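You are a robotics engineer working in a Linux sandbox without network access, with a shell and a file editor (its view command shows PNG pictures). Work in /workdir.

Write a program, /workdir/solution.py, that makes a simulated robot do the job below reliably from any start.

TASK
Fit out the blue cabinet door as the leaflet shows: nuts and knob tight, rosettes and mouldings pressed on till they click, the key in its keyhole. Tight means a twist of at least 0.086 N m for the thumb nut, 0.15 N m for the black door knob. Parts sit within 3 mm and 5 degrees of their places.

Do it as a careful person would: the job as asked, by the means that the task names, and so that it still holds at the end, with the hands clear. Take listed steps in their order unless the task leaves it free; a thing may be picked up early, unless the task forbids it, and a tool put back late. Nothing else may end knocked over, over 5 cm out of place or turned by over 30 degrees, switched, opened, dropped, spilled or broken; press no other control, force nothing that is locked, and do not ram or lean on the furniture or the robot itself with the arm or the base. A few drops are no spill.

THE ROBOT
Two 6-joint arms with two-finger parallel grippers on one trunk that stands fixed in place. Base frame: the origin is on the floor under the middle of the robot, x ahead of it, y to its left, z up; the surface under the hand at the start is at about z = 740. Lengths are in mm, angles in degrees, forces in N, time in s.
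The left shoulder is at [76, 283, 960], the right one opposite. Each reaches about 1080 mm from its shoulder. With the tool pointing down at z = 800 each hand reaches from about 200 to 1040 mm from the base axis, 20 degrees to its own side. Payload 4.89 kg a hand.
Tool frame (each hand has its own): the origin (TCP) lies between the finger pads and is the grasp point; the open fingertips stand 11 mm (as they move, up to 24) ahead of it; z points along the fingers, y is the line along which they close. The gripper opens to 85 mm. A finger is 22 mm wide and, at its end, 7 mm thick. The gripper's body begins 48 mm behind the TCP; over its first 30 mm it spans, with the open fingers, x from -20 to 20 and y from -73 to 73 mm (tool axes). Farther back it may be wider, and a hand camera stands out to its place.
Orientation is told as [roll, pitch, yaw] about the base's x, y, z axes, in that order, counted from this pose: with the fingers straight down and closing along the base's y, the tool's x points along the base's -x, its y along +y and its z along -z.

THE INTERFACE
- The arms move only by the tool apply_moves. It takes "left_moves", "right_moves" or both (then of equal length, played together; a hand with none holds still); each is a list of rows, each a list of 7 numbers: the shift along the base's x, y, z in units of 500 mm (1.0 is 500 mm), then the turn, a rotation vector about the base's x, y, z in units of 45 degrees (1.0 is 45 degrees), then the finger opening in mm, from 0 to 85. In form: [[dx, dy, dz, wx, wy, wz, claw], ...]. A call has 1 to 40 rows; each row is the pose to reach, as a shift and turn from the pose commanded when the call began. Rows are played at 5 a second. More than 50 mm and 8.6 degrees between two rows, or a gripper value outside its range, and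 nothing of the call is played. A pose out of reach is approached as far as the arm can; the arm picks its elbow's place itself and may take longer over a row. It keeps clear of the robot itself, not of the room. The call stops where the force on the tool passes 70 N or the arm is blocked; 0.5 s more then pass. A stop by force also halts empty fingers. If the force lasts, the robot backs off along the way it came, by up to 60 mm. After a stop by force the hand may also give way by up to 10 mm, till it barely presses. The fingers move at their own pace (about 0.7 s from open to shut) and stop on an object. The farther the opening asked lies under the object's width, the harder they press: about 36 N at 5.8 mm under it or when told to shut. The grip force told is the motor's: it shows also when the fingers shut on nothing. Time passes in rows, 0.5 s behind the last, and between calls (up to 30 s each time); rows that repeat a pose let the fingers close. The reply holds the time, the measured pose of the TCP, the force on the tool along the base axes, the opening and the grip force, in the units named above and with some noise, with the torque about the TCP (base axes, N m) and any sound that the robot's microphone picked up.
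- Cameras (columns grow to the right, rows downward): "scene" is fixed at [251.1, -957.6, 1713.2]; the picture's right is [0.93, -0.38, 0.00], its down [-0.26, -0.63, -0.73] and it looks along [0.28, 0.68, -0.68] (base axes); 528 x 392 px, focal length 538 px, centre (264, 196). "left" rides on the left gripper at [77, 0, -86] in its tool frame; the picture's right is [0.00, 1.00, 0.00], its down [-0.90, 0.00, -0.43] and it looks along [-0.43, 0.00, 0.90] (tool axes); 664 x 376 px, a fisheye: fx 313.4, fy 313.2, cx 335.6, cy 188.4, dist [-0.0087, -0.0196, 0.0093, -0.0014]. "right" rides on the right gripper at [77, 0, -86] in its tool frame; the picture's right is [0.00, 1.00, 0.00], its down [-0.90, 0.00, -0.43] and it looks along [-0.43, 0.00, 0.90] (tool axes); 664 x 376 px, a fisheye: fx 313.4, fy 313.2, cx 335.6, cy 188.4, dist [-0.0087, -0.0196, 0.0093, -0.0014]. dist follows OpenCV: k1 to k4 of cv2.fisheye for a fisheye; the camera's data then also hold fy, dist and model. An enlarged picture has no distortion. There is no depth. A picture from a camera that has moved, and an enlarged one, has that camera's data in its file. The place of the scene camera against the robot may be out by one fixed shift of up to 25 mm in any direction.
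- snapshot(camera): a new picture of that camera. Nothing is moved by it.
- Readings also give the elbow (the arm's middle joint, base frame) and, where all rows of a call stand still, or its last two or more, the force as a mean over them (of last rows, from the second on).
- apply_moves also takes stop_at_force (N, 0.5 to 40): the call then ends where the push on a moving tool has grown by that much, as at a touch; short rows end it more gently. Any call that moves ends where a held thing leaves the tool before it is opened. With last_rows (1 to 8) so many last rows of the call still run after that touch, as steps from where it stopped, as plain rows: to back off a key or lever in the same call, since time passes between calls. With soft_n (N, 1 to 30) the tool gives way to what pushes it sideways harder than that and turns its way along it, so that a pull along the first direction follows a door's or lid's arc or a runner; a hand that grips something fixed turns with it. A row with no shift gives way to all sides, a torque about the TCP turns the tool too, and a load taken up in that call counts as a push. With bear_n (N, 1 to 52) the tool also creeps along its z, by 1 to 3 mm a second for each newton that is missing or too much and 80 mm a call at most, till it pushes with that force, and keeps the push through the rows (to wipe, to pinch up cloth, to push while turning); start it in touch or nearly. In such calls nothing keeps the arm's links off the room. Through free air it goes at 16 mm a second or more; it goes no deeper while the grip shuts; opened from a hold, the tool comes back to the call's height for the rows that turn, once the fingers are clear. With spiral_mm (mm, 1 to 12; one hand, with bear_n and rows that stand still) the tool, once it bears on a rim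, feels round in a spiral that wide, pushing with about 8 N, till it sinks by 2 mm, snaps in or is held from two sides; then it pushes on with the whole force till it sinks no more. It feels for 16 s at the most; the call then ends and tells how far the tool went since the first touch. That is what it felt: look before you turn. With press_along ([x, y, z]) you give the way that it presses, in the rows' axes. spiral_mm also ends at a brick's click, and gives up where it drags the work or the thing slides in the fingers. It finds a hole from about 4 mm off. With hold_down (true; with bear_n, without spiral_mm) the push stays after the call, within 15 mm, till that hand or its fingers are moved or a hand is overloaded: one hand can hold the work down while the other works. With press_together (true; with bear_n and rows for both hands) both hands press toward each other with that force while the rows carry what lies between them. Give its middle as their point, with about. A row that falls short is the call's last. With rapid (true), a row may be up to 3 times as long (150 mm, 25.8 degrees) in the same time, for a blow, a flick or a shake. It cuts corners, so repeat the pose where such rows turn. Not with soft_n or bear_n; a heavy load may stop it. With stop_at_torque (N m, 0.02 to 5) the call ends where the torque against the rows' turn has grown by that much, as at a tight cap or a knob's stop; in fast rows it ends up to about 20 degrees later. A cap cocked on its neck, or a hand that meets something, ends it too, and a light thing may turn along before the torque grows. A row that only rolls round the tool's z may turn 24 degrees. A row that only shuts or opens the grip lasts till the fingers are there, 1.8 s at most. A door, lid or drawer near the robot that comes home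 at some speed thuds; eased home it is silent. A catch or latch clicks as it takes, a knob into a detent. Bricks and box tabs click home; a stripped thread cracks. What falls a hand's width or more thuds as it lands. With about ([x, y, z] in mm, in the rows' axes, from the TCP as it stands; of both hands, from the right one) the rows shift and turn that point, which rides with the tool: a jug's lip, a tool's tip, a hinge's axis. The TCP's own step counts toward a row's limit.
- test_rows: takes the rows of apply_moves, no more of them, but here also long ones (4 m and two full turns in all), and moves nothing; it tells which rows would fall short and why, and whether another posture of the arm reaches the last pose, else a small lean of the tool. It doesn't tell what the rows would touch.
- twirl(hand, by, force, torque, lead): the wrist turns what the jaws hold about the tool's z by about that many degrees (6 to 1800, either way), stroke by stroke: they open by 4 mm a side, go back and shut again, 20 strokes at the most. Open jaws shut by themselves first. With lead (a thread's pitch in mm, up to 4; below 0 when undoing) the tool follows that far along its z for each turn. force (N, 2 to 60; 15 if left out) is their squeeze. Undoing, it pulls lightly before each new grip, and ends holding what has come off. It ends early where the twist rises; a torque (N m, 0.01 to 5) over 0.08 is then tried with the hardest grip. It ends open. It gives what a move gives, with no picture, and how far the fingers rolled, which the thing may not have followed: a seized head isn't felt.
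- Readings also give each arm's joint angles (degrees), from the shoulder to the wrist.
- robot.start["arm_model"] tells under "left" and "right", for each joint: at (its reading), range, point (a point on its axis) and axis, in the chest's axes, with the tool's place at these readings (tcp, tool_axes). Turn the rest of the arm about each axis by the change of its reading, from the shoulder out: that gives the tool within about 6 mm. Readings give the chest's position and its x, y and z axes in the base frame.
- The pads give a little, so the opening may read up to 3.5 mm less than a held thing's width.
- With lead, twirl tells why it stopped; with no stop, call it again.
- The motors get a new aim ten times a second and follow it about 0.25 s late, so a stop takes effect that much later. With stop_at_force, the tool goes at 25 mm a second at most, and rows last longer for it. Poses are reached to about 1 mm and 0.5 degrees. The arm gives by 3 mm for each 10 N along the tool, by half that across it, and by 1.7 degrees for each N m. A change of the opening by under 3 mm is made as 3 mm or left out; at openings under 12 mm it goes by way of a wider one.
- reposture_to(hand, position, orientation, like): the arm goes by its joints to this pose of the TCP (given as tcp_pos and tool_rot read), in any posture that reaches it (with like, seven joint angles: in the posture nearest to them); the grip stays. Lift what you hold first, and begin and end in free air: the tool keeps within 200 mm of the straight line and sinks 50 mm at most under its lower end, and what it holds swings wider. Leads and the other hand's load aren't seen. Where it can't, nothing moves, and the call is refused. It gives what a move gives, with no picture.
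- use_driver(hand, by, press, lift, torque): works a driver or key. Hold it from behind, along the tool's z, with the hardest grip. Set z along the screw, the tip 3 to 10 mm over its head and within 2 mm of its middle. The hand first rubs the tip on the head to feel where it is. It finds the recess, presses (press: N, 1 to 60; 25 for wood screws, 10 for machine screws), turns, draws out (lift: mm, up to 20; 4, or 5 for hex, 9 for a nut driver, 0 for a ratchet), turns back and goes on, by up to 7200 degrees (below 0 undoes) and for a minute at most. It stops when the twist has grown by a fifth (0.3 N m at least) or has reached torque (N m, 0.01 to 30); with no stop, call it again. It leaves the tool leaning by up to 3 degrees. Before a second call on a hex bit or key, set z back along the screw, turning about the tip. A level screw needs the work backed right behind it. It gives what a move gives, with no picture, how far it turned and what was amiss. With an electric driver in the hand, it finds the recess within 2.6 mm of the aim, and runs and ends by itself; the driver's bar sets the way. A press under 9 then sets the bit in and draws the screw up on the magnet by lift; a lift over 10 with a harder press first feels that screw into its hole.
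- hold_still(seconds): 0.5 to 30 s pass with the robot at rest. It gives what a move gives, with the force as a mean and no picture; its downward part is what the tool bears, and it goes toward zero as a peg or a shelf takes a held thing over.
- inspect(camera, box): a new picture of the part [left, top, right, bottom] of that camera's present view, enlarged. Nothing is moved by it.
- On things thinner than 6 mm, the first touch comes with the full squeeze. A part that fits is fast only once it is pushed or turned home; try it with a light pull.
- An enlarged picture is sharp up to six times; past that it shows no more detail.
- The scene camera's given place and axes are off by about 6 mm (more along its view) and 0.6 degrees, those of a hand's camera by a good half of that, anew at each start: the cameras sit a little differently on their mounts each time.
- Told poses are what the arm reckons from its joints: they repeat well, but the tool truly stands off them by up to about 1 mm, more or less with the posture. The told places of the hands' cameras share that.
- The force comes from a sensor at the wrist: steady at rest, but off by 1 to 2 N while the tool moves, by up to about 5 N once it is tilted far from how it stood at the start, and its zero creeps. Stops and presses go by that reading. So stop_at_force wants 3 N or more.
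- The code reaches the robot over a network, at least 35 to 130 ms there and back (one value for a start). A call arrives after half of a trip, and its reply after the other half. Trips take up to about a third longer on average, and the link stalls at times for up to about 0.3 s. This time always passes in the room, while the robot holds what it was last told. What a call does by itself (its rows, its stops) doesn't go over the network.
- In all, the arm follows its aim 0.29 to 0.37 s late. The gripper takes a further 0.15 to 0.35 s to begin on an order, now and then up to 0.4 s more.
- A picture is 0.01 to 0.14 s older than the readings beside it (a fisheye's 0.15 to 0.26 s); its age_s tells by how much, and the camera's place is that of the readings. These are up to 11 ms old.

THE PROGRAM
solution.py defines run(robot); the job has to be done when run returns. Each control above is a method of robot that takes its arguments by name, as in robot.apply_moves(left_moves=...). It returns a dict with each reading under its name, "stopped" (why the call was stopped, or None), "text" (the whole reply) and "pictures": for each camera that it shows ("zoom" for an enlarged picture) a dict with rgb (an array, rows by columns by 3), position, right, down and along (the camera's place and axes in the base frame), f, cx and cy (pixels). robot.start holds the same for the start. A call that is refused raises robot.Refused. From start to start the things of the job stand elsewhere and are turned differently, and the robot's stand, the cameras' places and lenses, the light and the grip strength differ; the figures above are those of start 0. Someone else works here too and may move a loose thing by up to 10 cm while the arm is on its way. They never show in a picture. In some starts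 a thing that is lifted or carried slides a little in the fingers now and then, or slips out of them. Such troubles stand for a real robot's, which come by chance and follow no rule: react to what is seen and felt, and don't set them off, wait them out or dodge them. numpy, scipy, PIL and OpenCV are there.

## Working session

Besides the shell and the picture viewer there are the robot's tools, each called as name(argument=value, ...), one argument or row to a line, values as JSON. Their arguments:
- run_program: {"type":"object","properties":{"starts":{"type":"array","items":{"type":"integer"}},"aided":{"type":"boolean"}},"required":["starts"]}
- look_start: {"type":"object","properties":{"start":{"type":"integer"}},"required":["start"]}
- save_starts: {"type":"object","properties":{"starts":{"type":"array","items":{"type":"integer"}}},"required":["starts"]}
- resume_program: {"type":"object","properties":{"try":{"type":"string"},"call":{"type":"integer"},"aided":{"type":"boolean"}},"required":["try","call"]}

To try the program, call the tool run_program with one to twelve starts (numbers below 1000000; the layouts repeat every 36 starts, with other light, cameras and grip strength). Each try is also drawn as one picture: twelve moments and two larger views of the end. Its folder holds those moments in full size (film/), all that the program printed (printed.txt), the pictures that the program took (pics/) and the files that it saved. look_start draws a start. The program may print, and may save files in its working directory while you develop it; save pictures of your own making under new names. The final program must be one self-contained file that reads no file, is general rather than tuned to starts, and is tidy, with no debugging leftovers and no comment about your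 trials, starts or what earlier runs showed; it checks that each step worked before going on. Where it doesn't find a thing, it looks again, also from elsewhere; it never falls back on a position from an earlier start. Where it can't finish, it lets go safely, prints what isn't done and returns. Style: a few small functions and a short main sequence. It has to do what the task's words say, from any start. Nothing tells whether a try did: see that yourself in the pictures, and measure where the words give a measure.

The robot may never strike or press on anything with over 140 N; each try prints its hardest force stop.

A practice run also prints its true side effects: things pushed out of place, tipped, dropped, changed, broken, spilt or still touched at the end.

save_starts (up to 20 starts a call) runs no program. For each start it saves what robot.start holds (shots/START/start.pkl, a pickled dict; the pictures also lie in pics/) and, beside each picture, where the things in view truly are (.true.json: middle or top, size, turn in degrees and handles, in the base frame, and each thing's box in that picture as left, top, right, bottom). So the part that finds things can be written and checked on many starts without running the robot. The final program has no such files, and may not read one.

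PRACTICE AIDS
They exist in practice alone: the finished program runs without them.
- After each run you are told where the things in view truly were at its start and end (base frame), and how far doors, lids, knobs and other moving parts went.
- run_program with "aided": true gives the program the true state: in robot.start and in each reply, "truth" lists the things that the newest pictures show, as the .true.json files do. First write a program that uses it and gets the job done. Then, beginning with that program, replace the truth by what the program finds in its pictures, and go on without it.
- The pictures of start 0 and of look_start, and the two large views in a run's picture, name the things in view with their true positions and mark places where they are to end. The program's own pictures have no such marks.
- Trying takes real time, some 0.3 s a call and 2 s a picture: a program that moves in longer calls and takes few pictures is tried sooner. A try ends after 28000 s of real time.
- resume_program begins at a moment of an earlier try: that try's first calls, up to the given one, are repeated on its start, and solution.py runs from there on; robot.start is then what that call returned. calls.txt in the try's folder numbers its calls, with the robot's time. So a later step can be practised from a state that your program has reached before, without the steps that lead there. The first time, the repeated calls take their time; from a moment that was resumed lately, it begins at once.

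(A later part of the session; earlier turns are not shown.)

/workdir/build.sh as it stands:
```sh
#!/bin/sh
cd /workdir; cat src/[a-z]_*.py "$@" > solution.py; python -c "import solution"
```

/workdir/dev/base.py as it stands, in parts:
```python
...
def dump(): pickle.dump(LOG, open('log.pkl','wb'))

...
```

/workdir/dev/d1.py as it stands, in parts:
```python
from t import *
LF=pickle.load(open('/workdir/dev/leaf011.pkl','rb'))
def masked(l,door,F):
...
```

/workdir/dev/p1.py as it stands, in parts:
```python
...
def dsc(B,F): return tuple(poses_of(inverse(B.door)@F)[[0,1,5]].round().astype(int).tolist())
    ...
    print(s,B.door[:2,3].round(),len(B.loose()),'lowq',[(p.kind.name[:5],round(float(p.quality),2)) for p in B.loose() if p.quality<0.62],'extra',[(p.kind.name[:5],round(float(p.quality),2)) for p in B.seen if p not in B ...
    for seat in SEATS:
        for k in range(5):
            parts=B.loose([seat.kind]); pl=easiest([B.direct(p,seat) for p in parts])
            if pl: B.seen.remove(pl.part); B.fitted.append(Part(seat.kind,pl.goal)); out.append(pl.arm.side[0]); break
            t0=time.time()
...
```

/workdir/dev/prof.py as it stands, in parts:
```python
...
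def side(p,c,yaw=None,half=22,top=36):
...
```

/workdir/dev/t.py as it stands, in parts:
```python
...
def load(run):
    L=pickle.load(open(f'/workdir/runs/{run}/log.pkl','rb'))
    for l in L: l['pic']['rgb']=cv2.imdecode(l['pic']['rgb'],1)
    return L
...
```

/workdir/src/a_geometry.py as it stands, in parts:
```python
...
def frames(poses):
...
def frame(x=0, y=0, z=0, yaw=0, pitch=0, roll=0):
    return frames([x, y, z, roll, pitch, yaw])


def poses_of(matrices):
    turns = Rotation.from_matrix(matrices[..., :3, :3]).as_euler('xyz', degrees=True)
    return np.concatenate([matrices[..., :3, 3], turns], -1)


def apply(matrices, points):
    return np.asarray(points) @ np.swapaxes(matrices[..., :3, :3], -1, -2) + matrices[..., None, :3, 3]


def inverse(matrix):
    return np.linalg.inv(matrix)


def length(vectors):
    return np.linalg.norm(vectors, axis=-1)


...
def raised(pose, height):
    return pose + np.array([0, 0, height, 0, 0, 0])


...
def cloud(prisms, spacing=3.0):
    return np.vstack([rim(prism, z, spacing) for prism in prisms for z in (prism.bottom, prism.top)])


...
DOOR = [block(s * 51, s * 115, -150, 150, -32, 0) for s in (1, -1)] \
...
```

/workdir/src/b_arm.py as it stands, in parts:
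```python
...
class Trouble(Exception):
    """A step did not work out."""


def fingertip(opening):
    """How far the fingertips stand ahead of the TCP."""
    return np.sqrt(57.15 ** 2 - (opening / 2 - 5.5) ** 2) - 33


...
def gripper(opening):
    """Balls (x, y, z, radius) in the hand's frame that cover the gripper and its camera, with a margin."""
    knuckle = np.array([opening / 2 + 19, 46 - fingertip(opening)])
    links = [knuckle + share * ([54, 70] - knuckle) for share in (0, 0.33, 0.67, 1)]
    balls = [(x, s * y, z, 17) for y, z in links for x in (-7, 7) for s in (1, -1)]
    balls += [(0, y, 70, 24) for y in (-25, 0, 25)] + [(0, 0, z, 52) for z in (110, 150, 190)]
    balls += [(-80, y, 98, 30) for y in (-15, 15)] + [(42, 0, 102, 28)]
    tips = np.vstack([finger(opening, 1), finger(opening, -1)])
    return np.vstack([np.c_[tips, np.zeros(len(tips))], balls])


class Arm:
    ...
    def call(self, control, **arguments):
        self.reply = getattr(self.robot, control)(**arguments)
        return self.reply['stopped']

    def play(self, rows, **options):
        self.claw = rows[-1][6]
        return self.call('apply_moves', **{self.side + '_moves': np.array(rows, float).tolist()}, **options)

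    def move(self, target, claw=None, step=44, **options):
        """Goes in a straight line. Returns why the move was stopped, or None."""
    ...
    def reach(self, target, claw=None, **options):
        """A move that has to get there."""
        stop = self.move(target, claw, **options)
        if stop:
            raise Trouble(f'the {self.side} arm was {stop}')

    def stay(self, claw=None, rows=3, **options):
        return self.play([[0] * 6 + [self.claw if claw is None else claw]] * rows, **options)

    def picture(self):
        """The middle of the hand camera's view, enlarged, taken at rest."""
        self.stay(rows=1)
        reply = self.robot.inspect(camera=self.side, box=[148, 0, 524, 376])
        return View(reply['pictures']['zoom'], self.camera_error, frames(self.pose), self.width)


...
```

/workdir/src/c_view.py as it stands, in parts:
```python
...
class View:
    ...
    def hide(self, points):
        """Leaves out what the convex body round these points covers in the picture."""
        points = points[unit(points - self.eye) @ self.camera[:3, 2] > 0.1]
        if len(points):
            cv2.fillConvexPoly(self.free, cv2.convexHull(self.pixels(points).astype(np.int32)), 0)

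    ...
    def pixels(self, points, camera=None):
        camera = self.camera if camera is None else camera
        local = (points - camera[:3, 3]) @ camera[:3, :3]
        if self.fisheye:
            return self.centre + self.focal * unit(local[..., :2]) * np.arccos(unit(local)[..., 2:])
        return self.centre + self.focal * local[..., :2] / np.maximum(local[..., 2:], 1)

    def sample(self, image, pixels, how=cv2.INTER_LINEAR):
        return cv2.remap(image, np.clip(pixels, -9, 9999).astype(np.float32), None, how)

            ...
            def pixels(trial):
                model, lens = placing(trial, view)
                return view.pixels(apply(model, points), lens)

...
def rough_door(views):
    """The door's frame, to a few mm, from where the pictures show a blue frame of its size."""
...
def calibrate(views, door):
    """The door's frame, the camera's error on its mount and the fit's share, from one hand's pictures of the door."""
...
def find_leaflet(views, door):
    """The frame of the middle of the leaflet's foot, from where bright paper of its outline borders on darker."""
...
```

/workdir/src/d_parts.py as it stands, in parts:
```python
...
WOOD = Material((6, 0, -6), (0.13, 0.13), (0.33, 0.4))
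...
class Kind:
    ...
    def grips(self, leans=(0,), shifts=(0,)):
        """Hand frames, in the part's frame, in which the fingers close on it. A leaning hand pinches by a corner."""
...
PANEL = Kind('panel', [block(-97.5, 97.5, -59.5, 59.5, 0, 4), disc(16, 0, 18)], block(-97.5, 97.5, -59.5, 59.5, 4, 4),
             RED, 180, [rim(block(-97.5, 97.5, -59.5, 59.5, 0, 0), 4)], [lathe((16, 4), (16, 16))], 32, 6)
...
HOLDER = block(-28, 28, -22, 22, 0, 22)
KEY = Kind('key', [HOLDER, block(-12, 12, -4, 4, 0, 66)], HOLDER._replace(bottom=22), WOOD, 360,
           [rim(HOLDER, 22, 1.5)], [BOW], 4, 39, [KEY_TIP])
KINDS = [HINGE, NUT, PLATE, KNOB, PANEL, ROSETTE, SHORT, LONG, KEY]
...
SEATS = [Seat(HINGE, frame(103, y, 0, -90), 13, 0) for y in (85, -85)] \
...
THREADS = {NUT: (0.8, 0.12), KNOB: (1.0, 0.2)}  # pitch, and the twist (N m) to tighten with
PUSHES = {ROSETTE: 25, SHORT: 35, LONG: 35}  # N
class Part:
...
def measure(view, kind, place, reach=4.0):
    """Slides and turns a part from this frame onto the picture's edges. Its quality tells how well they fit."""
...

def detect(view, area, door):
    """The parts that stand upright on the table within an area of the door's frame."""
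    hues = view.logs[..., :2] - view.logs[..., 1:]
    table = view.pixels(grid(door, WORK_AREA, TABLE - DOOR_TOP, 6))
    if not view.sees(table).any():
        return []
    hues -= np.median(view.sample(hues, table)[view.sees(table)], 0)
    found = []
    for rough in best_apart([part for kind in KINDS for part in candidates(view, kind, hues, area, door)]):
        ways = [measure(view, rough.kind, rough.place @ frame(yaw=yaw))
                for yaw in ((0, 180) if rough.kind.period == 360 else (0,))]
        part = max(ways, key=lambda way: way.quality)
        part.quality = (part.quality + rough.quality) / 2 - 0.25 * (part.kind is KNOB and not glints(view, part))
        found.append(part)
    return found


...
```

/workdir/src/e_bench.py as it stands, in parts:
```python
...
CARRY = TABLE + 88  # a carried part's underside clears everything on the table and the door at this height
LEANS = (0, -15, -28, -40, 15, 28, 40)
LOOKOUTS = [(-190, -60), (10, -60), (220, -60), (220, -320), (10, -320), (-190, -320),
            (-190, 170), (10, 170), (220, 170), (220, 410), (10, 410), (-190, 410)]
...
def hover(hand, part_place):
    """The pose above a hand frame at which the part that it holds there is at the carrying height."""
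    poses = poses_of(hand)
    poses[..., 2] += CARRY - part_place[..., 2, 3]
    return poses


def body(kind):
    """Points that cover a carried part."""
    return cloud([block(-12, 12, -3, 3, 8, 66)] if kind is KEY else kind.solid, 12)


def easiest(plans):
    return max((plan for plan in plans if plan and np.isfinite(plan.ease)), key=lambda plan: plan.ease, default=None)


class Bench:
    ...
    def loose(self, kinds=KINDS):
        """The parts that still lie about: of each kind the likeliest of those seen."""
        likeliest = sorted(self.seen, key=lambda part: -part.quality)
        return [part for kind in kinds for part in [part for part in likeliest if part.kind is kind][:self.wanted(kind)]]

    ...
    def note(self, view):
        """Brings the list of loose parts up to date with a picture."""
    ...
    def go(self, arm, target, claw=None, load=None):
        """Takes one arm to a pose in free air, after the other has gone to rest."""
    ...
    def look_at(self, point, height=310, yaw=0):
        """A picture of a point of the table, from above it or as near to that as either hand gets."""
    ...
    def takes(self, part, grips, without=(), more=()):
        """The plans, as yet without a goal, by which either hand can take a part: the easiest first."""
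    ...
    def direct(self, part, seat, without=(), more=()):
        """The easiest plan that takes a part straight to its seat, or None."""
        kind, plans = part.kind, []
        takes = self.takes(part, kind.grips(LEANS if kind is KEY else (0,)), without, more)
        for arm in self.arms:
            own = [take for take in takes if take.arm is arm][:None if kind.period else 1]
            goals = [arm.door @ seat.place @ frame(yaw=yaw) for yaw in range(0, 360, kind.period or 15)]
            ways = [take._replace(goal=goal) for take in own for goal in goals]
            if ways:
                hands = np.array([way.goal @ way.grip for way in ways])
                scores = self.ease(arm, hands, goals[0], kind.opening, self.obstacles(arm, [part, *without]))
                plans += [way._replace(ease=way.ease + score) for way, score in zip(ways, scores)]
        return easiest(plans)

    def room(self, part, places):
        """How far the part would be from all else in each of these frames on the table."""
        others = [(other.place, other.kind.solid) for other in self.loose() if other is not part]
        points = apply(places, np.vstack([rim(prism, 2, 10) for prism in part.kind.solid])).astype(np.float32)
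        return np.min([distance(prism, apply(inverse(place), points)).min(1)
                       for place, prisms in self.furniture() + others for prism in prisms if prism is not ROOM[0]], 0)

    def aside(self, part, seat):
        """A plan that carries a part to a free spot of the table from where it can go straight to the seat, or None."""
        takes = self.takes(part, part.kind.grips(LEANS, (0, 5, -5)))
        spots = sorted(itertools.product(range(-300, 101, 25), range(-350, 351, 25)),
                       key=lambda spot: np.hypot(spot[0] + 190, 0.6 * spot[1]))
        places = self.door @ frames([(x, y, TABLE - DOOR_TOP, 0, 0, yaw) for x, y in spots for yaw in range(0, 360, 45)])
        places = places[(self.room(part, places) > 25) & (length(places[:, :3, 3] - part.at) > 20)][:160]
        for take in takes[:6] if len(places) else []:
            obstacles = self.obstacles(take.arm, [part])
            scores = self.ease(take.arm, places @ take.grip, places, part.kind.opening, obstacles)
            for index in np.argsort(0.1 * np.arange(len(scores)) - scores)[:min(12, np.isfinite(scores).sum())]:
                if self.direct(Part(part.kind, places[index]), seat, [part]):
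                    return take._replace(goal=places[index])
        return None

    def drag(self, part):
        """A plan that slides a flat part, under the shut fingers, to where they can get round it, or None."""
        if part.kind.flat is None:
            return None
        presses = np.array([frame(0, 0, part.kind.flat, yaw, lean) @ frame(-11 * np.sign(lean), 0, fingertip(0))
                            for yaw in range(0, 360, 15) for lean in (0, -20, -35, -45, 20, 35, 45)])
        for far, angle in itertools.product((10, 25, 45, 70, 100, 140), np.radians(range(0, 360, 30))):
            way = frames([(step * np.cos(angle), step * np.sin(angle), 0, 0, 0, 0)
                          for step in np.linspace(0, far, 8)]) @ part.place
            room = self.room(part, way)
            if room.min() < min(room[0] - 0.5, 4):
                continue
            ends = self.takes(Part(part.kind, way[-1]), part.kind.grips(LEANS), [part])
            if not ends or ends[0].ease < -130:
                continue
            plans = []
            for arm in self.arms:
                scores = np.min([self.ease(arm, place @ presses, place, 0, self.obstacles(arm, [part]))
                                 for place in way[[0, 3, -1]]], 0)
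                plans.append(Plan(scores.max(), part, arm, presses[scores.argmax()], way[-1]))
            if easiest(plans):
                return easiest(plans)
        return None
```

View /tmp/a.png

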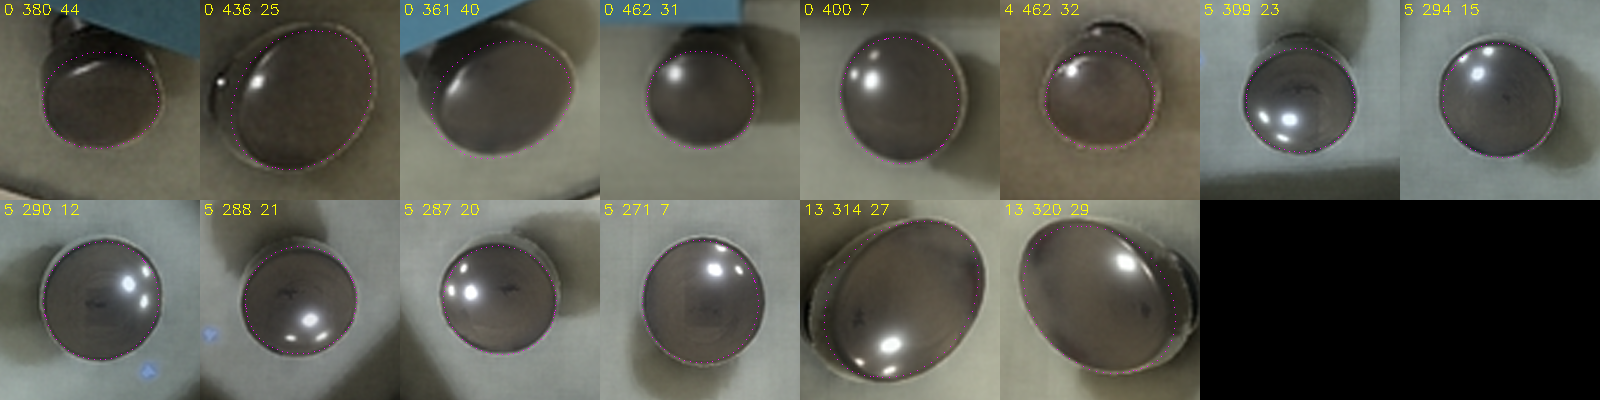

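```bash
cd /workdir && cat > dev/sub.py <<'E'
def sub(f,a,b):
    f='/workdir/src/'+f if '/' not in f else f
    s=open(f).read(); assert s.count(a)==1,(f,a,s.count(a)); open(f,'w').write(s.replace(a,b))
def between(f,a,b,new):
    f='/workdir/src/'+f if '/' not in f else f
    s=open(f).read(); i=s.index(a); j=s.index(b,i) if b else len(s); open(f,'w').write(s[:i]+new+s[j:])
E
python - <<'E'
import sys; sys.path.insert(0,'/workdir/dev')
from sub import *
between('b_arm.py',"    knuckle = np.array([opening","    balls += [(0, y, 70, 24)",'''    end = np.array([opening / 2, -fingertip(opening)])
    joints = [(12, *end + (8, 46), 9), (7, *end + (16, 37), 7)]
    joints += [(6, *(1 - share) * (end + (25, 51)) + share * np.array([56, 72]), 10 + 5 * share) for share in (0, 0.5, 1)]
    balls = [(sx * x, sy * y, z, radius) for x, y, z, radius in joints for sx in (1, -1) for sy in (1, -1)]
''')
sub('e_bench.py',"kind.grips(LEANS if kind is KEY else (0,))","kind.grips((0,) if kind in THREADS or kind in PUSHES else LEANS[:3] + LEANS[4:6])")
sub('e_bench.py',"[:None if kind.period else 1]","[:24 if kind.period else 1]")
sub('e_bench.py',"range(0, 360, kind.period or 15)]\n            ways","range(0, 360, kind.period or 15)]\n            ways")
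E
cat > src/f_job.py <<'E'


# ---------------------------------------------------------------- looking

def door_views(bench, arm):
    """Pictures of the door from different places and turns of one hand."""
    x, y = bench.door[:2, 3]
    heading, views = np.degrees(arm.heading(bench.door[:3, 3])), []
    bench.go(arm, np.array([x - 30, y, 1040, 0, 0, 0]), 85)
    for back, z, yaw in ((30, 1000, 0), (0, 930, heading - 115), (0, 930, heading), (0, 930, heading + 115)):
        arm.reach(np.array([x - back, y, z, 0, 0, yaw]))
        views.append(arm.picture())
    arm.reach(np.array([x - 30, y, 1040, 0, 0, 0]))
    return views


def survey(bench):
    """Finds the door, each camera's error, the leaflet and the loose parts."""
    for arm in bench.arms:
        arm.reach(arm.rest)
    for arm in bench.arms:
        views = door_views(bench, arm)
        arm.door, arm.camera_error, share = calibrate(views, rough_door(views[:1]))
        if share < 0.4:
            raise Trouble('the door was not found')
        bench.door = arm.door
    views = [bench.look_at(apply(bench.door, [[x, y, 0]])[0]) for x, y in LOOKOUTS]
    for view in views:
        view.hide(apply(bench.door, cloud(DOOR[:6], 10)))
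    bench.leaflet = find_leaflet([view for view, (x, _) in zip(views, LOOKOUTS) if x > 200], bench.door)
    for view in views:
        bench.note(view)


def search(bench, kind, near):
    """Looks over the table, outward from a point and ever more closely, till a part of this kind shows."""
    spots = sorted(apply(bench.door, [(x, y, 0) for x, y in LOOKOUTS]), key=lambda spot: length(spot - near))
    for height, yaw in ((300, 0), (240, 60), (240, -60)):
        for spot in [near, *spots]:
            bench.note(bench.look_at(spot, height, yaw))
            if bench.loose([kind]):
                return
    raise Lost(f'no {kind.name} was found')


def aim(bench, plan, opening):
    """Brings the hand over a part and measures it. Returns whether it still lies as planned."""
    part, before = plan.part, plan.part.place
    bench.go(plan.arm, hover(before @ plan.grip, before), opening)
    view = plan.arm.picture()
    bench.note(view)
    if part not in bench.loose():
        return False
    close = measure(view, part.kind, part.place)
    if close.quality > 0.45:
        part.place = close.place
    if part.kind is KEY and not bit_ahead(view, part):
        part.place = part.place @ frame(yaw=180)
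    return length(part.at - before[:3, 3]) < 4 and abs(poses_of(inverse(before) @ part.place)[5]) < 5


# ---------------------------------------------------------------- handling

def descend(arm, pose, opening=None):
    """Comes down on a pose in stages, which evens out the joints' friction, and stops at anything in the way."""
    arm.reach(raised(pose, 50), opening)
    arm.reach(raised(pose, 16), stop_at_force=8)
    arm.reach(pose, step=3, stop_at_force=6)


def lower(arm, pose, free):
    """Lowers the hand, through the last free mm gently, till it touches. Returns how far over the pose it is then."""
    arm.reach(raised(pose, free + 22))
    arm.reach(raised(pose, free + 5), stop_at_force=8)
    arm.move(raised(pose, -3), step=1.2, stop_at_force=3)
    return arm.pose[2] - pose[2]


def holds(arm, kind):
    return abs(arm.width - kind.width) < 2.5


def take(bench, plan):
    """Grips and lifts a part. Returns the hand's frame in the part's."""
    part, arm = plan.part, plan.arm
    descend(arm, poses_of(part.place @ plan.grip))
    arm.stay(0)
    if not holds(arm, part.kind):
        part.quality -= 0.3
        raise Trouble(f'the fingers missed the {part.kind.name}')
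    miss = apply(inverse(part.place @ plan.grip), [arm.pose[:3]])[0]
    bench.seen.remove(part)
    arm.reach(hover(frames(arm.pose), part.place), step=25)
    return plan.grip @ frame(miss[0], 0, miss[2])


def bring(bench, plan):
    """Takes a part and carries it over its goal. Returns the pose that puts it there."""
    kind, arm = plan.part.kind, plan.arm
    grip = take(bench, plan)
    bench.go(arm, hover(plan.goal @ grip, plan.goal), load=apply(inverse(grip), body(kind)))
    if not holds(arm, kind):
        raise Trouble(f'the {kind.name} slipped out')
    return poses_of(plan.goal @ grip)


def let_go(arm, opening):
    """Opens the fingers and lifts them to the carrying height."""
    arm.stay(opening)
    arm.move(raised(arm.pose, 20), step=10)
    arm.move(raised(arm.pose, max(CARRY + 30 - arm.pose[2], 10)))


def set_aside(bench, plan):
    lower(plan.arm, bring(bench, plan), 2)
    let_go(plan.arm, plan.part.kind.opening)
    plan.part.place = plan.goal
    bench.seen.append(plan.part)


def drag(bench, plan):
    arm, part = plan.arm, plan.part
    if lower(arm, poses_of(part.place @ plan.grip), 2) > 3:
        raise Trouble(f'something is in the way of the {part.kind.name}')
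    shift = plan.goal[:3, 3] - part.at
    shares = np.r_[0, 0, np.linspace(0, 1, int(length(shift) / 6) + 2)]
    arm.play([[*(share * shift / 500), 0, 0, 0, 0] for share in shares], bear_n=5, press_along=[0, 0, -1])
    let_go(arm, 0)
    part.place = plan.goal


def make_reachable(bench, parts, seat):
    """Moves one of these parts, or else a part that hems it in, a step toward where it can go to its seat."""
    neighbours = sorted(bench.loose(), key=lambda other: length(other.at - parts[0].at))[1:4]
    for group in (parts, [other for other in neighbours if other.kind is not KEY]):
        for planner, mover in ((bench.aside, set_aside), (bench.drag, drag)):
            for part in group:
                plan = planner(part, seat if part in parts else None)
                if plan:
                    if aim(bench, plan, 0 if mover is drag else part.kind.opening):
                        mover(bench, plan)
                    return
    raise Lost(f'no {seat.kind.name} can be reached')


# ---------------------------------------------------------------- fitting

def screw_down(arm, kind):
    pitch, twist = THREADS[kind]
    for _ in range(6):
        arm.call('twirl', hand=arm.side, by=1800, force=15, torque=twist, lead=pitch)
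        if 'rose to the torque' in (arm.reply['stopped'] or ''):
            return
    raise Trouble(f'the {kind.name} does not come tight')


def press_home(arm, kind):
    arm.stay(rows=5, bear_n=PUSHES[kind], spiral_mm=4)
    if 'snap' not in arm.reply['text']:
        raise Trouble(f'the {kind.name} did not click')


def install(bench, plan, seat):
    kind, arm = seat.kind, plan.arm
    pose = bring(bench, plan)
    arm.picture()
    height = lower(arm, pose, seat.entry)
    if kind in PUSHES:
        press_home(arm, kind)
    elif height > seat.rest + 1.5:
        arm.stay(rows=5, bear_n=6, spiral_mm=4, press_along=[0, 0, -1])
    if kind in THREADS:
        screw_down(arm, kind)
    let_go(arm, kind.opening)
    bench.fitted.append(Part(kind, plan.goal))
    arm.picture()


def recover(bench, kind):
    """Frees the hands after some trouble and looks at what lies under them."""
    for arm in bench.arms:
        if length(arm.pose[:3] - arm.rest[:3]) > 20:
            let_go(arm, max(kind.opening, arm.width + 6))
            bench.note(bench.look_at(arm.pose[:3], 220))


def fit(bench, seat):
    """One step of the leaflet, begun anew after any trouble."""
    near = bench.door[:3, 3]
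    for _ in range(12):
        try:
            if not bench.loose([seat.kind]):
                search(bench, seat.kind, near)
            parts = bench.loose([seat.kind])
            plan = easiest([bench.direct(part, seat) for part in parts])
            near = (plan.part if plan else parts[0]).at
            if plan is None:
                make_reachable(bench, parts, seat)
            elif aim(bench, plan, seat.kind.opening):
                return install(bench, plan, seat)
        except Trouble as trouble:
            print(trouble)
            recover(bench, seat.kind)
    raise Lost(f'the {seat.kind.name} could not be fitted')


def clear_the_door(bench):
    """Moves the parts away that the fittings would shut in: those in the door's window or close by the hinges."""
    for _ in range(16):
        try:
            part = next(bench.shut_in(), None)
            if part is None:
                return
            make_reachable(bench, [part], next(seat for seat in SEATS if seat.kind is part.kind))
        except Trouble as trouble:
            print(trouble)
            recover(bench, part.kind)


def run(robot):
    bench = Bench(robot)
    try:
        survey(bench)
        clear_the_door(bench)
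        for seat in SEATS:
            fit(bench, seat)
    except (Lost, Trouble) as trouble:
        print('Not done:', trouble)
    for arm in bench.arms:
        bench.go(arm, arm.rest)
E
python - <<'E'
import sys; sys.path.insert(0,'/workdir/dev')
from sub import *
sub('b_arm.py','''    """A step did not work out."""
''','''    """A step did not work out, but may be tried again."""


class Lost(Exception):
    """There is no way to go on."""
''')
sub('e_bench.py',"if self.direct(Part(part.kind, places[index]), seat, [part]):","if seat is None or self.direct(Part(part.kind, places[index]), seat, [part]):")
sub('e_bench.py',"def drag(self, part):","def drag(self, part, seat=None):")
sub('e_bench.py',"    def room(self","""    def shut_in(self):
        \"\"\"The loose parts that the fittings before them will cover or hem in.\"\"\"
        for part in self.loose():
            earlier = [Part(seat.kind, self.door @ seat.place)
                       for seat in itertools.takewhile(lambda seat: seat.kind is not part.kind, SEATS)]
            x, y, _ = np.abs(apply(inverse(self.door), [part.at])[0])
            if x < 51 and y < 89:
                if any(other.kind is PANEL for other in earlier):
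                    yield part
            elif x < 220 and y < 220 and part.kind is not KEY:
                gone = [other for other in self.loose() if KINDS.index(other.kind) < KINDS.index(part.kind)]
                if not self.takes(part, part.kind.grips(), gone, earlier):
                    yield part

    def room(self""")
sub('d_parts.py',"def detect(view",'''def bit_ahead(view, key):
    """Whether the key's bit points along its frame's x: the holder shows a slot on the bit's side only."""
    near = np.sign(apply(inverse(key.place), [view.eye])[0, 0])
    points = apply(key.place, [(near * x, 0, HOLDER.top) for x in (5, 6, 7, 16, 20)])
    wood = view.sample(view.logs @ np.float32(WOOD.step), view.pixels(points)[None])[0]
    return (wood[:3].mean() < 0.6 * wood[3:].mean()) == (near > 0)


def detect(view''')
sub('/workdir/dev/p1.py',"    for seat in SEATS:\n","""    for k in range(8):
        p=next(B.shut_in(),None)
        if p is None: break
        seat=next(x for x in SEATS if x.kind is p.kind); t0=time.time()
        pl=B.aside(p,seat); how='EARLY aside'
        if not pl: pl=B.drag(p); how='EARLY drag'
        if not pl: out.append(f'EARLY STUCK {p.kind.name} {dsc(B,p.place)}'); break
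        out.append(f'[{how} {seat.kind.name[:7]} {dsc(B,pl.part.place)} {pl.arm.side[0]}{poses_of(pl.part.place@pl.grip)[4]:.0f}>{dsc(B,pl.goal)[:2]} {time.time()-t0:.0f}s]'); pl.part.place=pl.goal
    for seat in SEATS:
""")
sub('/workdir/dev/p1.py',"out.append(pl.arm.side[0]);","out.append(pl.arm.side[0]+(f'{poses_of(pl.goal@pl.grip)[4]:.0f}' if abs(poses_of(pl.goal@pl.grip)[4])>1 else ''));")
E
cd dev; export OMP_NUM_THREADS=1; (python p1.py "S11[:6]" > /tmp/o1 2>&1 & python p1.py "S11[6:]" > /tmp/o2 2>&1; wait); cat /tmp/o1 /tmp/o2 | grep -v lowq
```

```text
   2s [EARLY aside rosette (-22, 44, 0) r0>(-200, 0) 0s] r l l l l l l-15 l r r r l [aside rosette (31, 521, 0) l-28>(-175, 0) 0s] r r r r r l
   4s [EARLY aside thumb n (57, 159, 0) l0>(-200, -25) 1s] l l-28 l l [aside thumb n (-32, 302, 0) l0>(-200, -25) 1s] r [aside thumb n (17, 454, 0) l15>(-175, -25) 1s] r l r r l [aside rosette (-61, 452, 0) l-15>(-200, 0) 0s] r l [aside rosette (203, 451, 0) l-15>(-200, 0) 0s] r r [aside short m (270, -361, 8) r-15>(-200, 0) 0s] r r r l
   6s [EARLY aside thumb n (142, 43, 0) l-15>(-200, 0) 1s] [EARLY aside rosette (8, -11, 0) r0>(-200, -50) 0s] [EARLY aside rosette (-13, 53, 0) r0>(-200, 50) 0s] r-28 [aside hinge (-267, 377, 141) l0>(-200, 125) 1s] r l l [aside thumb n (14, 211, 0) l0>(-200, 0) 1s] r [aside thumb n (-142, 465, 0) l-15>(-200, 0) 1s] r l l r l r r [aside rosette (73, 507, 0) l-28>(-200, 0) 0s] r r [drag short m (314, -273, 119) r-45>(253, -308) 0s] [aside short m (253, -308, 119) r40>(-200, -25) 0s] r r r l
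   4s l [drag hinge (59, 514, 0) l20>(9, 427) 2s] l-28 l r r [aside thumb n (-36, 524, 0) l-28>(-200, 0) 1s] r l [aside knob (332, 347, 0) l-15>(-200, 0) 0s] r r r r l [aside rosette (339, 256, 0) l-28>(-200, 0) 0s] r r r r r l
   4s l [aside hinge (43, 502, -106) l-15>(-200, 0) 1s] r l l r r r r r l [aside rosette (84, 173, 0) l0>(-200, 0) 0s] r l [aside rosette (259, 395, 0) l-15>(-200, 0) 0s] r r r r [drag long mo (313, -326, 70) r-20>(274, -304) 1s] [aside long mo (274, -304, 70) r28>(-225, 0) 0s] r l
   2s [EARLY aside rosette (134, -91, 0) r0>(-175, 0) 0s] l l l l l l l l r l l r l r r r r l
   5s [EARLY aside short m (-16, -16, 126) r0>(-200, 0) 0s] l [drag hinge (20, 542, 33) l-35>(8, 520) 1s] [aside hinge (8, 520, 33) l-40>(-250, -75) 1s] r r l l r r l r l l l r r [drag short m (212, -444, 38) r35>(190, -431) 1s] r r r l
   4s [EARLY aside long mo (144, 85, 77) r40>(-250, 0) 0s] r-28 [aside hinge (187, 376, 23) l0>(-225, 175) 1s] r l l r [aside thumb n (287, 350, 0) l-28>(-200, 50) 0s] r l l r l [aside rosette (-56, 454, 0) l15>(-200, -50) 0s] r l [aside rosette (165, 224, 0) l-15>(-200, -50) 0s] r r [aside short m (282, -249, 7) r-28>(-200, -50) 0s] r r r l
   2s [EARLY aside short m (25, 7, 84) r0>(-200, -50) 0s] l l-15 l l l l l r r r l l r r r r r l
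   3s [EARLY aside short m (-8, -2, 48) r0>(-200, -75) 0s] l r l l l [aside thumb n (184, 445, 0) l-15>(-200, 0) 0s] r r r r l l l l r r r r l
   4s [EARLY aside rosette (131, 81, 0) l0>(-200, 0) 0s] l [aside hinge (-59, 527, 156) l40>(-225, -75) 1s] r l l r [aside thumb n (213, 471, 0) l-15>(-200, -50) 0s] r l l r l r l l r [drag short m (177, -435, 6) r-20>(216, -413) 1s] [aside short m (216, -413, 6) r-15>(-200, 0) 0s] r r r l
   4s [EARLY aside backpla (132, -47, 0) r0>(-225, -50) 0s] [EARLY aside rosette (139, 109, 0) l0>(-175, -75) 0s] [EARLY aside short m (4, 26, 152) r0>(-200, -125) 0s] l r l l r [aside thumb n (-101, 515, 0) l28>(-200, 0) 1s] r r l r l r l r r r r r l
```

```bash
cd /workdir && cat > dev/log.py <<'E'


# ---- dev only
import pickle as _pk, traceback as _tb, sys as _sys, builtins as _bi
_LOG, _CALLS, _LAST = [], [], {'t': 0, 'n': 0}
def _stack():
    f, names = _sys._getframe(2), []
    while f and f.f_code.co_name != '_run' and len(names) < 12:
        if f.f_code.co_name == 'run': break
        names.append(f.f_code.co_name); f = f.f_back
    return '/'.join(n for n in names[::-1] if n not in ('call', 'play', 'move', 'reach', '_logged', '<listcomp>') and n[0] != '_')
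def print(*a): _bi.print(f"[{_LAST['n']} {_LAST['t']:.0f}s]", *[str(x)[:130] for x in a])
class _Spy:
    def __init__(s, robot): s._r = robot; s.start = robot.start; s.Refused = robot.Refused; s.n = 0
    def __getattr__(s, name):
        def call(**k):
            r = getattr(s._r, name)(**k); s.n += 1; _LAST['reply'] = r; _LAST['n'] = s.n
            if 'time_s' in r:
                _LAST['t'] = r['time_s']
                side = k.get('hand') or ('left' if 'left_moves' in k else 'right')
                _CALLS.append(dict(n=s.n, t=r['time_s'], name=name, side=side, where=_stack(), opts={a: b for a, b in k.items() if 'moves' not in a}, stop=r['stopped'],
                    pose=np.r_[r[side + '_tcp_pos'], r[side + '_tool_rot']], w=r[side + '_grip_width'], F=r[side + '_contact_force'], M=r[side + '_moment'], step=len(_LAST['bench'].fitted) if 'bench' in _LAST else 0,
                    extra=[l for l in r['text'].split('\n') if not l.startswith(('left_', 'right_', 'chest', 'time_s', 'left joints', 'right joints', 'stopped in', 'stops so'))]))
            return r
        return call
_init = Bench.__init__
def _init2(self, robot): _init(self, robot); _LAST['bench'] = self
Bench.__init__ = _init2
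def _loc(name):
    f = _sys._getframe(2)
    while f:
        if name in f.f_locals: return f.f_locals[name]
        f = f.f_back
_picture = Arm.picture
def _logged(self, *a, **k):
    v = _picture(self, *a, **k); r = _LAST['reply']; b = _LAST.get('bench'); plan = _loc('plan'); grip = _loc('grip'); pose = _loc('pose')
    p = dict(r['pictures']['zoom']); p['rgb'] = cv2.imencode('.png', v.rgb)[1]
    _LOG.append(dict(pic=p, error=self.camera_error, pose=self.pose, width=self.width, side=self.side, door=self.door, truth=r.get('truth'), t=_LAST.get('t'), n=_LAST['n'], tag=_stack(),
        leaflet=b and b.leaflet, step=b and len(b.fitted), seen=b and [(q.kind.name, q.place, q.quality) for q in b.seen], fitted=b and [(q.kind.name, q.place) for q in b.fitted],
        plan=plan and (plan.part.kind.name, plan.part.place, plan.grip, plan.goal), grip=grip, target=pose))
    return v
Arm.picture = _logged
_run = run
def run(robot):
    try:
        _run(_Spy(robot))
    except Exception:
        _bi.print('CRASH', _tb.format_exc()[-700:])
    finally:
        _pk.dump(_LOG, open('log.pkl', 'wb')); _pk.dump(_CALLS, open('calls.pkl', 'wb'))
        print('fitted', len(_LAST['bench'].fitted))
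E
cat > dev/fast.py <<'E'


def screw_down(arm, kind):
    arm.call('twirl', hand=arm.side, by=400, force=15, torque=THREADS[kind][1], lead=THREADS[kind][0])
E
cat > dev/calls.py <<'E'
import pickle,sys,numpy as np
np.set_printoptions(suppress=True, precision=1, linewidth=200)
def calls(run): return pickle.load(open(f'/workdir/runs/{run}/calls.pkl','rb'))
def show(c): print(c['n'],f"{c['t']:.0f}s",c['side'][0],c['where'][-34:],' '.join(f'{x:.1f}' for x in c['pose']),'w',c['w'],'F',' '.join(f'{x:.0f}' for x in c['F']),(c['stop'] or '').replace('stopped in row','r').replace('the force on the tool changed by as much as was asked','TOUCH').split('; the commanded')[0][:110],[e[:90] for e in c['extra']] or '')
if __name__=='__main__':
    for c in calls(sys.argv[1]):
        if eval(sys.argv[2],dict(c)): show(c)
E
./build.sh dev/fast.py dev/log.py
```

```text
(no output)
```

run_program(
  starts=[0],
  aided=true,
)

```text
start 0: the program ran to its end; ended at 756 s after 431 calls; force stops 0; side effects: none; picture: runs/013_start0/film.png
truly, at the start (base frame, mm): brass hinge middle [608.0, 315.0, 746.0], turned 56.0 degrees; brass hinge middle [446.0, 130.0, 746.0], turned -147.0 degrees; knob backplate middle [968.0, 230.0, 744.0], turned 52.0 degrees; stencilled panel middle [474.0, -287.0, 749.0], turned 170.0 degrees; cabinet key middle [701.0, 352.0, 777.0], turned -96.0 degrees; thumb nut middle [772.0, 191.0, 750.0], turned 151.0 degrees; thumb nut middle [756.0, 302.0, 750.0], turned -44.0 degrees; thumb nut middle [523.0, 284.0, 750.0], turned -169.0 degrees; thumb nut middle [364.0, 219.0, 750.0], turned -56.0 degrees; black door knob middle [763.0, 97.0, 756.0], turned 164.0 degrees; carved rosette middle [597.0, 5.0, 748.0], turned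 -68.0 degrees; carved rosette middle [651.0, 481.0, 748.0], turned -147.0 degrees; carved rosette middle [581.0, 167.0, 748.0], turned -111.0 degrees; carved rosette middle [830.0, 204.0, 748.0], turned 30.0 degrees; long moulding middle [780.0, -287.0, 746.0], turned -83.0 degrees; long moulding middle [772.0, -76.0, 746.0], turned -108.0 degrees
truly, at the end (base frame, mm): brass hinge middle [787.0, -114.0, 753.0], turned -127.0 degrees; brass hinge middle [723.0, 46.0, 778.0], turned -90.0 degrees; knob backplate middle [525.0, -40.0, 776.0], turned 97.0 degrees; stencilled panel middle [474.0, -287.0, 749.0], turned 170.0 degrees; cabinet key middle [701.0, 352.0, 777.0], turned -96.0 degrees; thumb nut middle [717.0, 67.0, 789.0], turned 110.0 degrees; thumb nut middle [717.0, -147.0, 789.0], turned -82.0 degrees; thumb nut middle [717.0, 23.0, 789.0], turned 151.0 degrees; thumb nut middle [717.0, -103.0, 789.0], turned -96.0 degrees; black door knob middle [763.0, 97.0, 756.0], turned 164.0 degrees; carved rosette middle [597.0, 5.0, 748.0], turned -68.0 degrees; carved rosette middle [651.0, 481.0, 748.0], turned -147.0 degrees; carved rosette middle [581.0, 167.0, 748.0], turned -111.0 degrees; carved rosette middle [830.0, 204.0, 748.0], turned 30.0 degrees; long moulding middle [780.0, -287.0, 746.0], turned -83.0 degrees; long moulding middle [772.0, -76.0, 746.0], turned -108.0 degrees
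[428 750s] Not done: the knob could not be fitted
[431 756s] fitted 7
```

```bash
cd /workdir && python dev/calls.py 013_start0 "step<3 and 'fit' in where and ('lower' in where or where.endswith(('stay','screw_down')) and 'picture' not in where)"; python dev/calls.py 013_start0 "step==7" | head -30
```

```text
76 112s l fit/install/bring/take/stay 455.2 115.9 768.5 0.0 -0.2 33.4 w 11.5 F -0 -0 0  
81 118s l fit/install/lower 739.6 46.8 835.8 -0.2 0.2 90.5 w 11.5 F 0 -0 -0  
82 120s l fit/install/lower 739.5 46.9 818.7 -0.2 0.2 90.5 w 11.5 F -0 0 -1  
83 122s l fit/install/lower 740.2 46.8 811.1 0.2 0.0 90.5 w 11.5 F 2 -1 -2 r 8 (left hand): TOUCH 
84 141s l fit/install/stay 740.0 46.6 800.9 0.2 -0.3 90.1 w 11.5 F 11 -4 4  ['the left tool went since the first touch: [-0.1, -0.2, 0.3]']
85 144s l fit/install/let_go/stay 740.1 46.6 800.9 0.1 -0.4 90.1 w 17.7 F 0 0 -0  
96 157s l fit/install/bring/take/stay 590.6 327.6 768.7 -0.2 0.0 55.5 w 11.5 F 0 -0 -0  
101 165s l fit/install/lower 740.6 -124.1 836.8 -0.2 0.2 -89.8 w 11.5 F 0 -0 -1  
102 166s l fit/install/lower 740.2 -122.8 818.0 -0.2 0.2 -89.8 w 11.5 F -0 -1 -1  
103 168s l fit/install/lower 740.4 -123.2 812.5 -0.2 0.0 -89.8 w 11.5 F 0 0 0 r 7 (left hand): TOUCH 
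104 170s l fit/install/stay 740.4 -123.1 807.5 -0.2 0.1 -89.8 w 0.0 F -0 -1 0 r 5 (left hand): the held thing left the tool ['the left tool went since the first touch: [-0.1, -0.1, -4.7]']
105 172s l fit/install/let_go/stay 740.4 -123.1 807.5 -0.2 0.1 -89.8 w 18.0 F 0 -0 1  
116 187s l fit/install/bring/take/stay 772.1 191.6 774.5 0.2 0.3 0.3 w 17.7 F -0 0 0  
121 192s l fit/install/lower 715.5 67.7 841.5 0.1 -0.2 0.4 w 17.7 F 0 -0 -0  
122 193s l fit/install/lower 715.4 68.1 824.7 0.1 -0.1 0.4 w 17.7 F 0 -0 0  
123 195s l fit/install/lower 715.5 68.2 818.5 0.1 -0.1 0.4 w 17.7 F -0 -1 0 r 8 (left hand): TOUCH 
124 201s l fit/install/stay 716.3 67.2 814.7 -0.3 -0.3 0.5 w 17.7 F 1 -1 0 r 5 (left hand): it sank and bears again, or is held from two sides ['the left tool went since the first touch: [0.8, -1.1, -3.9]']
125 230s l fit/install/screw_down 716.3 67.1 813.6 -0.2 -0.6 -39.6 w 26.4 F 0 0 -0  ['fingers rolled: 400.0', 'strokes: 4']
126 231s l fit/install/let_go/stay 716.3 67.1 813.6 -0.2 -0.6 -39.6 w 23.6 F 0 -0 -0  
214 441s l fit/install/picture/stay 524.6 -40.2 858.3 0.2 -15.3 -0.2 w 40.3 F -0 -1 -0  
216 444s l fit/aim/go 762.0 135.9 868.4 -0.2 0.2 0.3 w 37.5 F -0 -0 1  
217 444s l fit/aim/picture/stay 762.1 136.0 868.1 -0.1 0.0 0.3 w 37.5 F -0 -0 1  
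219 447s l fit/search/look_at/go 741.9 136.3 1040.0 0.0 0.3 0.3 w 85.2 F -1 0 -0  
220 448s l fit/search/look_at/picture/stay 741.9 136.2 1039.9 0.0 0.3 0.3 w 85.2 F -1 1 -0  
222 450s l fit/search/look_at/go 817.6 131.2 1040.0 0.0 0.3 -0.3 w 85.2 F -0 -1 0  
223 451s l fit/search/look_at/picture/stay 817.7 131.5 1039.8 0.0 0.2 -0.3 w 85.2 F -1 -1 0  
225 454s l fit/search/look_at/go 608.8 130.3 1040.4 -0.1 -0.1 0.3 w 85.2 F -0 -0 1  
226 456s l fit/search/look_at/picture/stay 608.2 130.7 1040.3 -0.1 -0.1 0.3 w 85.2 F 0 -0 0  
228 459s l fit/search/look_at/go 330.5 294.9 1059.6 -0.1 -0.6 -0.2 w 85.2 F -0 -0 0  
229 463s r fit/search/look_at/go 819.3 -98.5 1040.8 0.0 0.3 0.1 w 85.2 F -1 0 -1  
230 465s r fit/search/look_at/picture/stay 819.6 -97.9 1040.4 0.0 0.3 0.1 w 85.2 F 0 -1 -1  
232 470s r fit/search/look_at/go 330.4 -400.0 1060.3 -0.2 0.1 0.1 w 85.2 F -0 -0 -1  
233 473s l fit/search/look_at/go 815.9 372.1 1041.5 0.1 0.5 0.3 w 85.2 F -0 -0 0  
234 474s l fit/search/look_at/picture/stay 815.9 372.5 1040.8 0.1 0.3 0.3 w 85.2 F -0 0 -0  
236 477s l fit/aim/go 769.9 130.5 868.2 0.3 0.3 0.4 w 38.1 F -0 0 0  
237 477s l fit/aim/picture/stay 769.9 130.8 868.2 0.1 0.3 0.3 w 38.1 F 0 0 0  
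239 479s l fit/aim/go 761.7 97.6 868.0 0.0 -0.2 15.3 w 38.1 F -0 -0 -0  
240 480s l fit/aim/picture/stay 761.9 97.9 868.3 0.0 -0.2 15.2 w 38.1 F -0 -0 -0  
242 482s l fit/search/look_at/go 742.2 98.1 1039.5 0.2 0.1 0.1 w 85.2 F 0 0 0  
243 483s l fit/search/look_at/picture/stay 742.4 97.8 1039.4 0.2 0.2 0.1 w 85.2 F 0 -0 0  
245 485s l fit/search/look_at/go 817.7 131.6 1040.2 -0.1 -0.2 0.1 w 85.2 F -0 -1 0  
246 486s l fit/search/look_at/picture/stay 817.6 131.5 1040.2 0.0 -0.3 0.1 w 85.2 F -1 -1 0  
248 488s l fit/search/look_at/go 608.0 130.3 1040.4 -0.4 0.1 -0.4 w 85.2 F 0 -0 0  
249 489s l fit/search/look_at/picture/stay 608.6 130.1 1040.2 -0.3 0.3 -0.4 w 85.2 F 0 -0 0  
251 492s l fit/search/look_at/go 329.6 295.1 1059.3 -0.2 -0.4 0.0 w 85.2 F 0 0 0  
252 496s r fit/search/look_at/go 819.9 -98.1 1039.1 0.0 0.2 -0.4 w 85.2 F 1 -0 -1  
253 497s r fit/search/look_at/picture/stay 819.5 -98.4 1040.0 0.1 0.0 -0.4 w 85.2 F -0 -0 -1  
255 499s r fit/search/look_at/go 608.4 -99.5 1038.8 -0.1 -0.4 0.0 w 85.2 F -0 -1 -1  
256 500s r fit/search/look_at/picture/stay 609.2 -99.5 1039.4 -0.1 -0.2 0.0 w 85.2 F 0 -1 -1  
```

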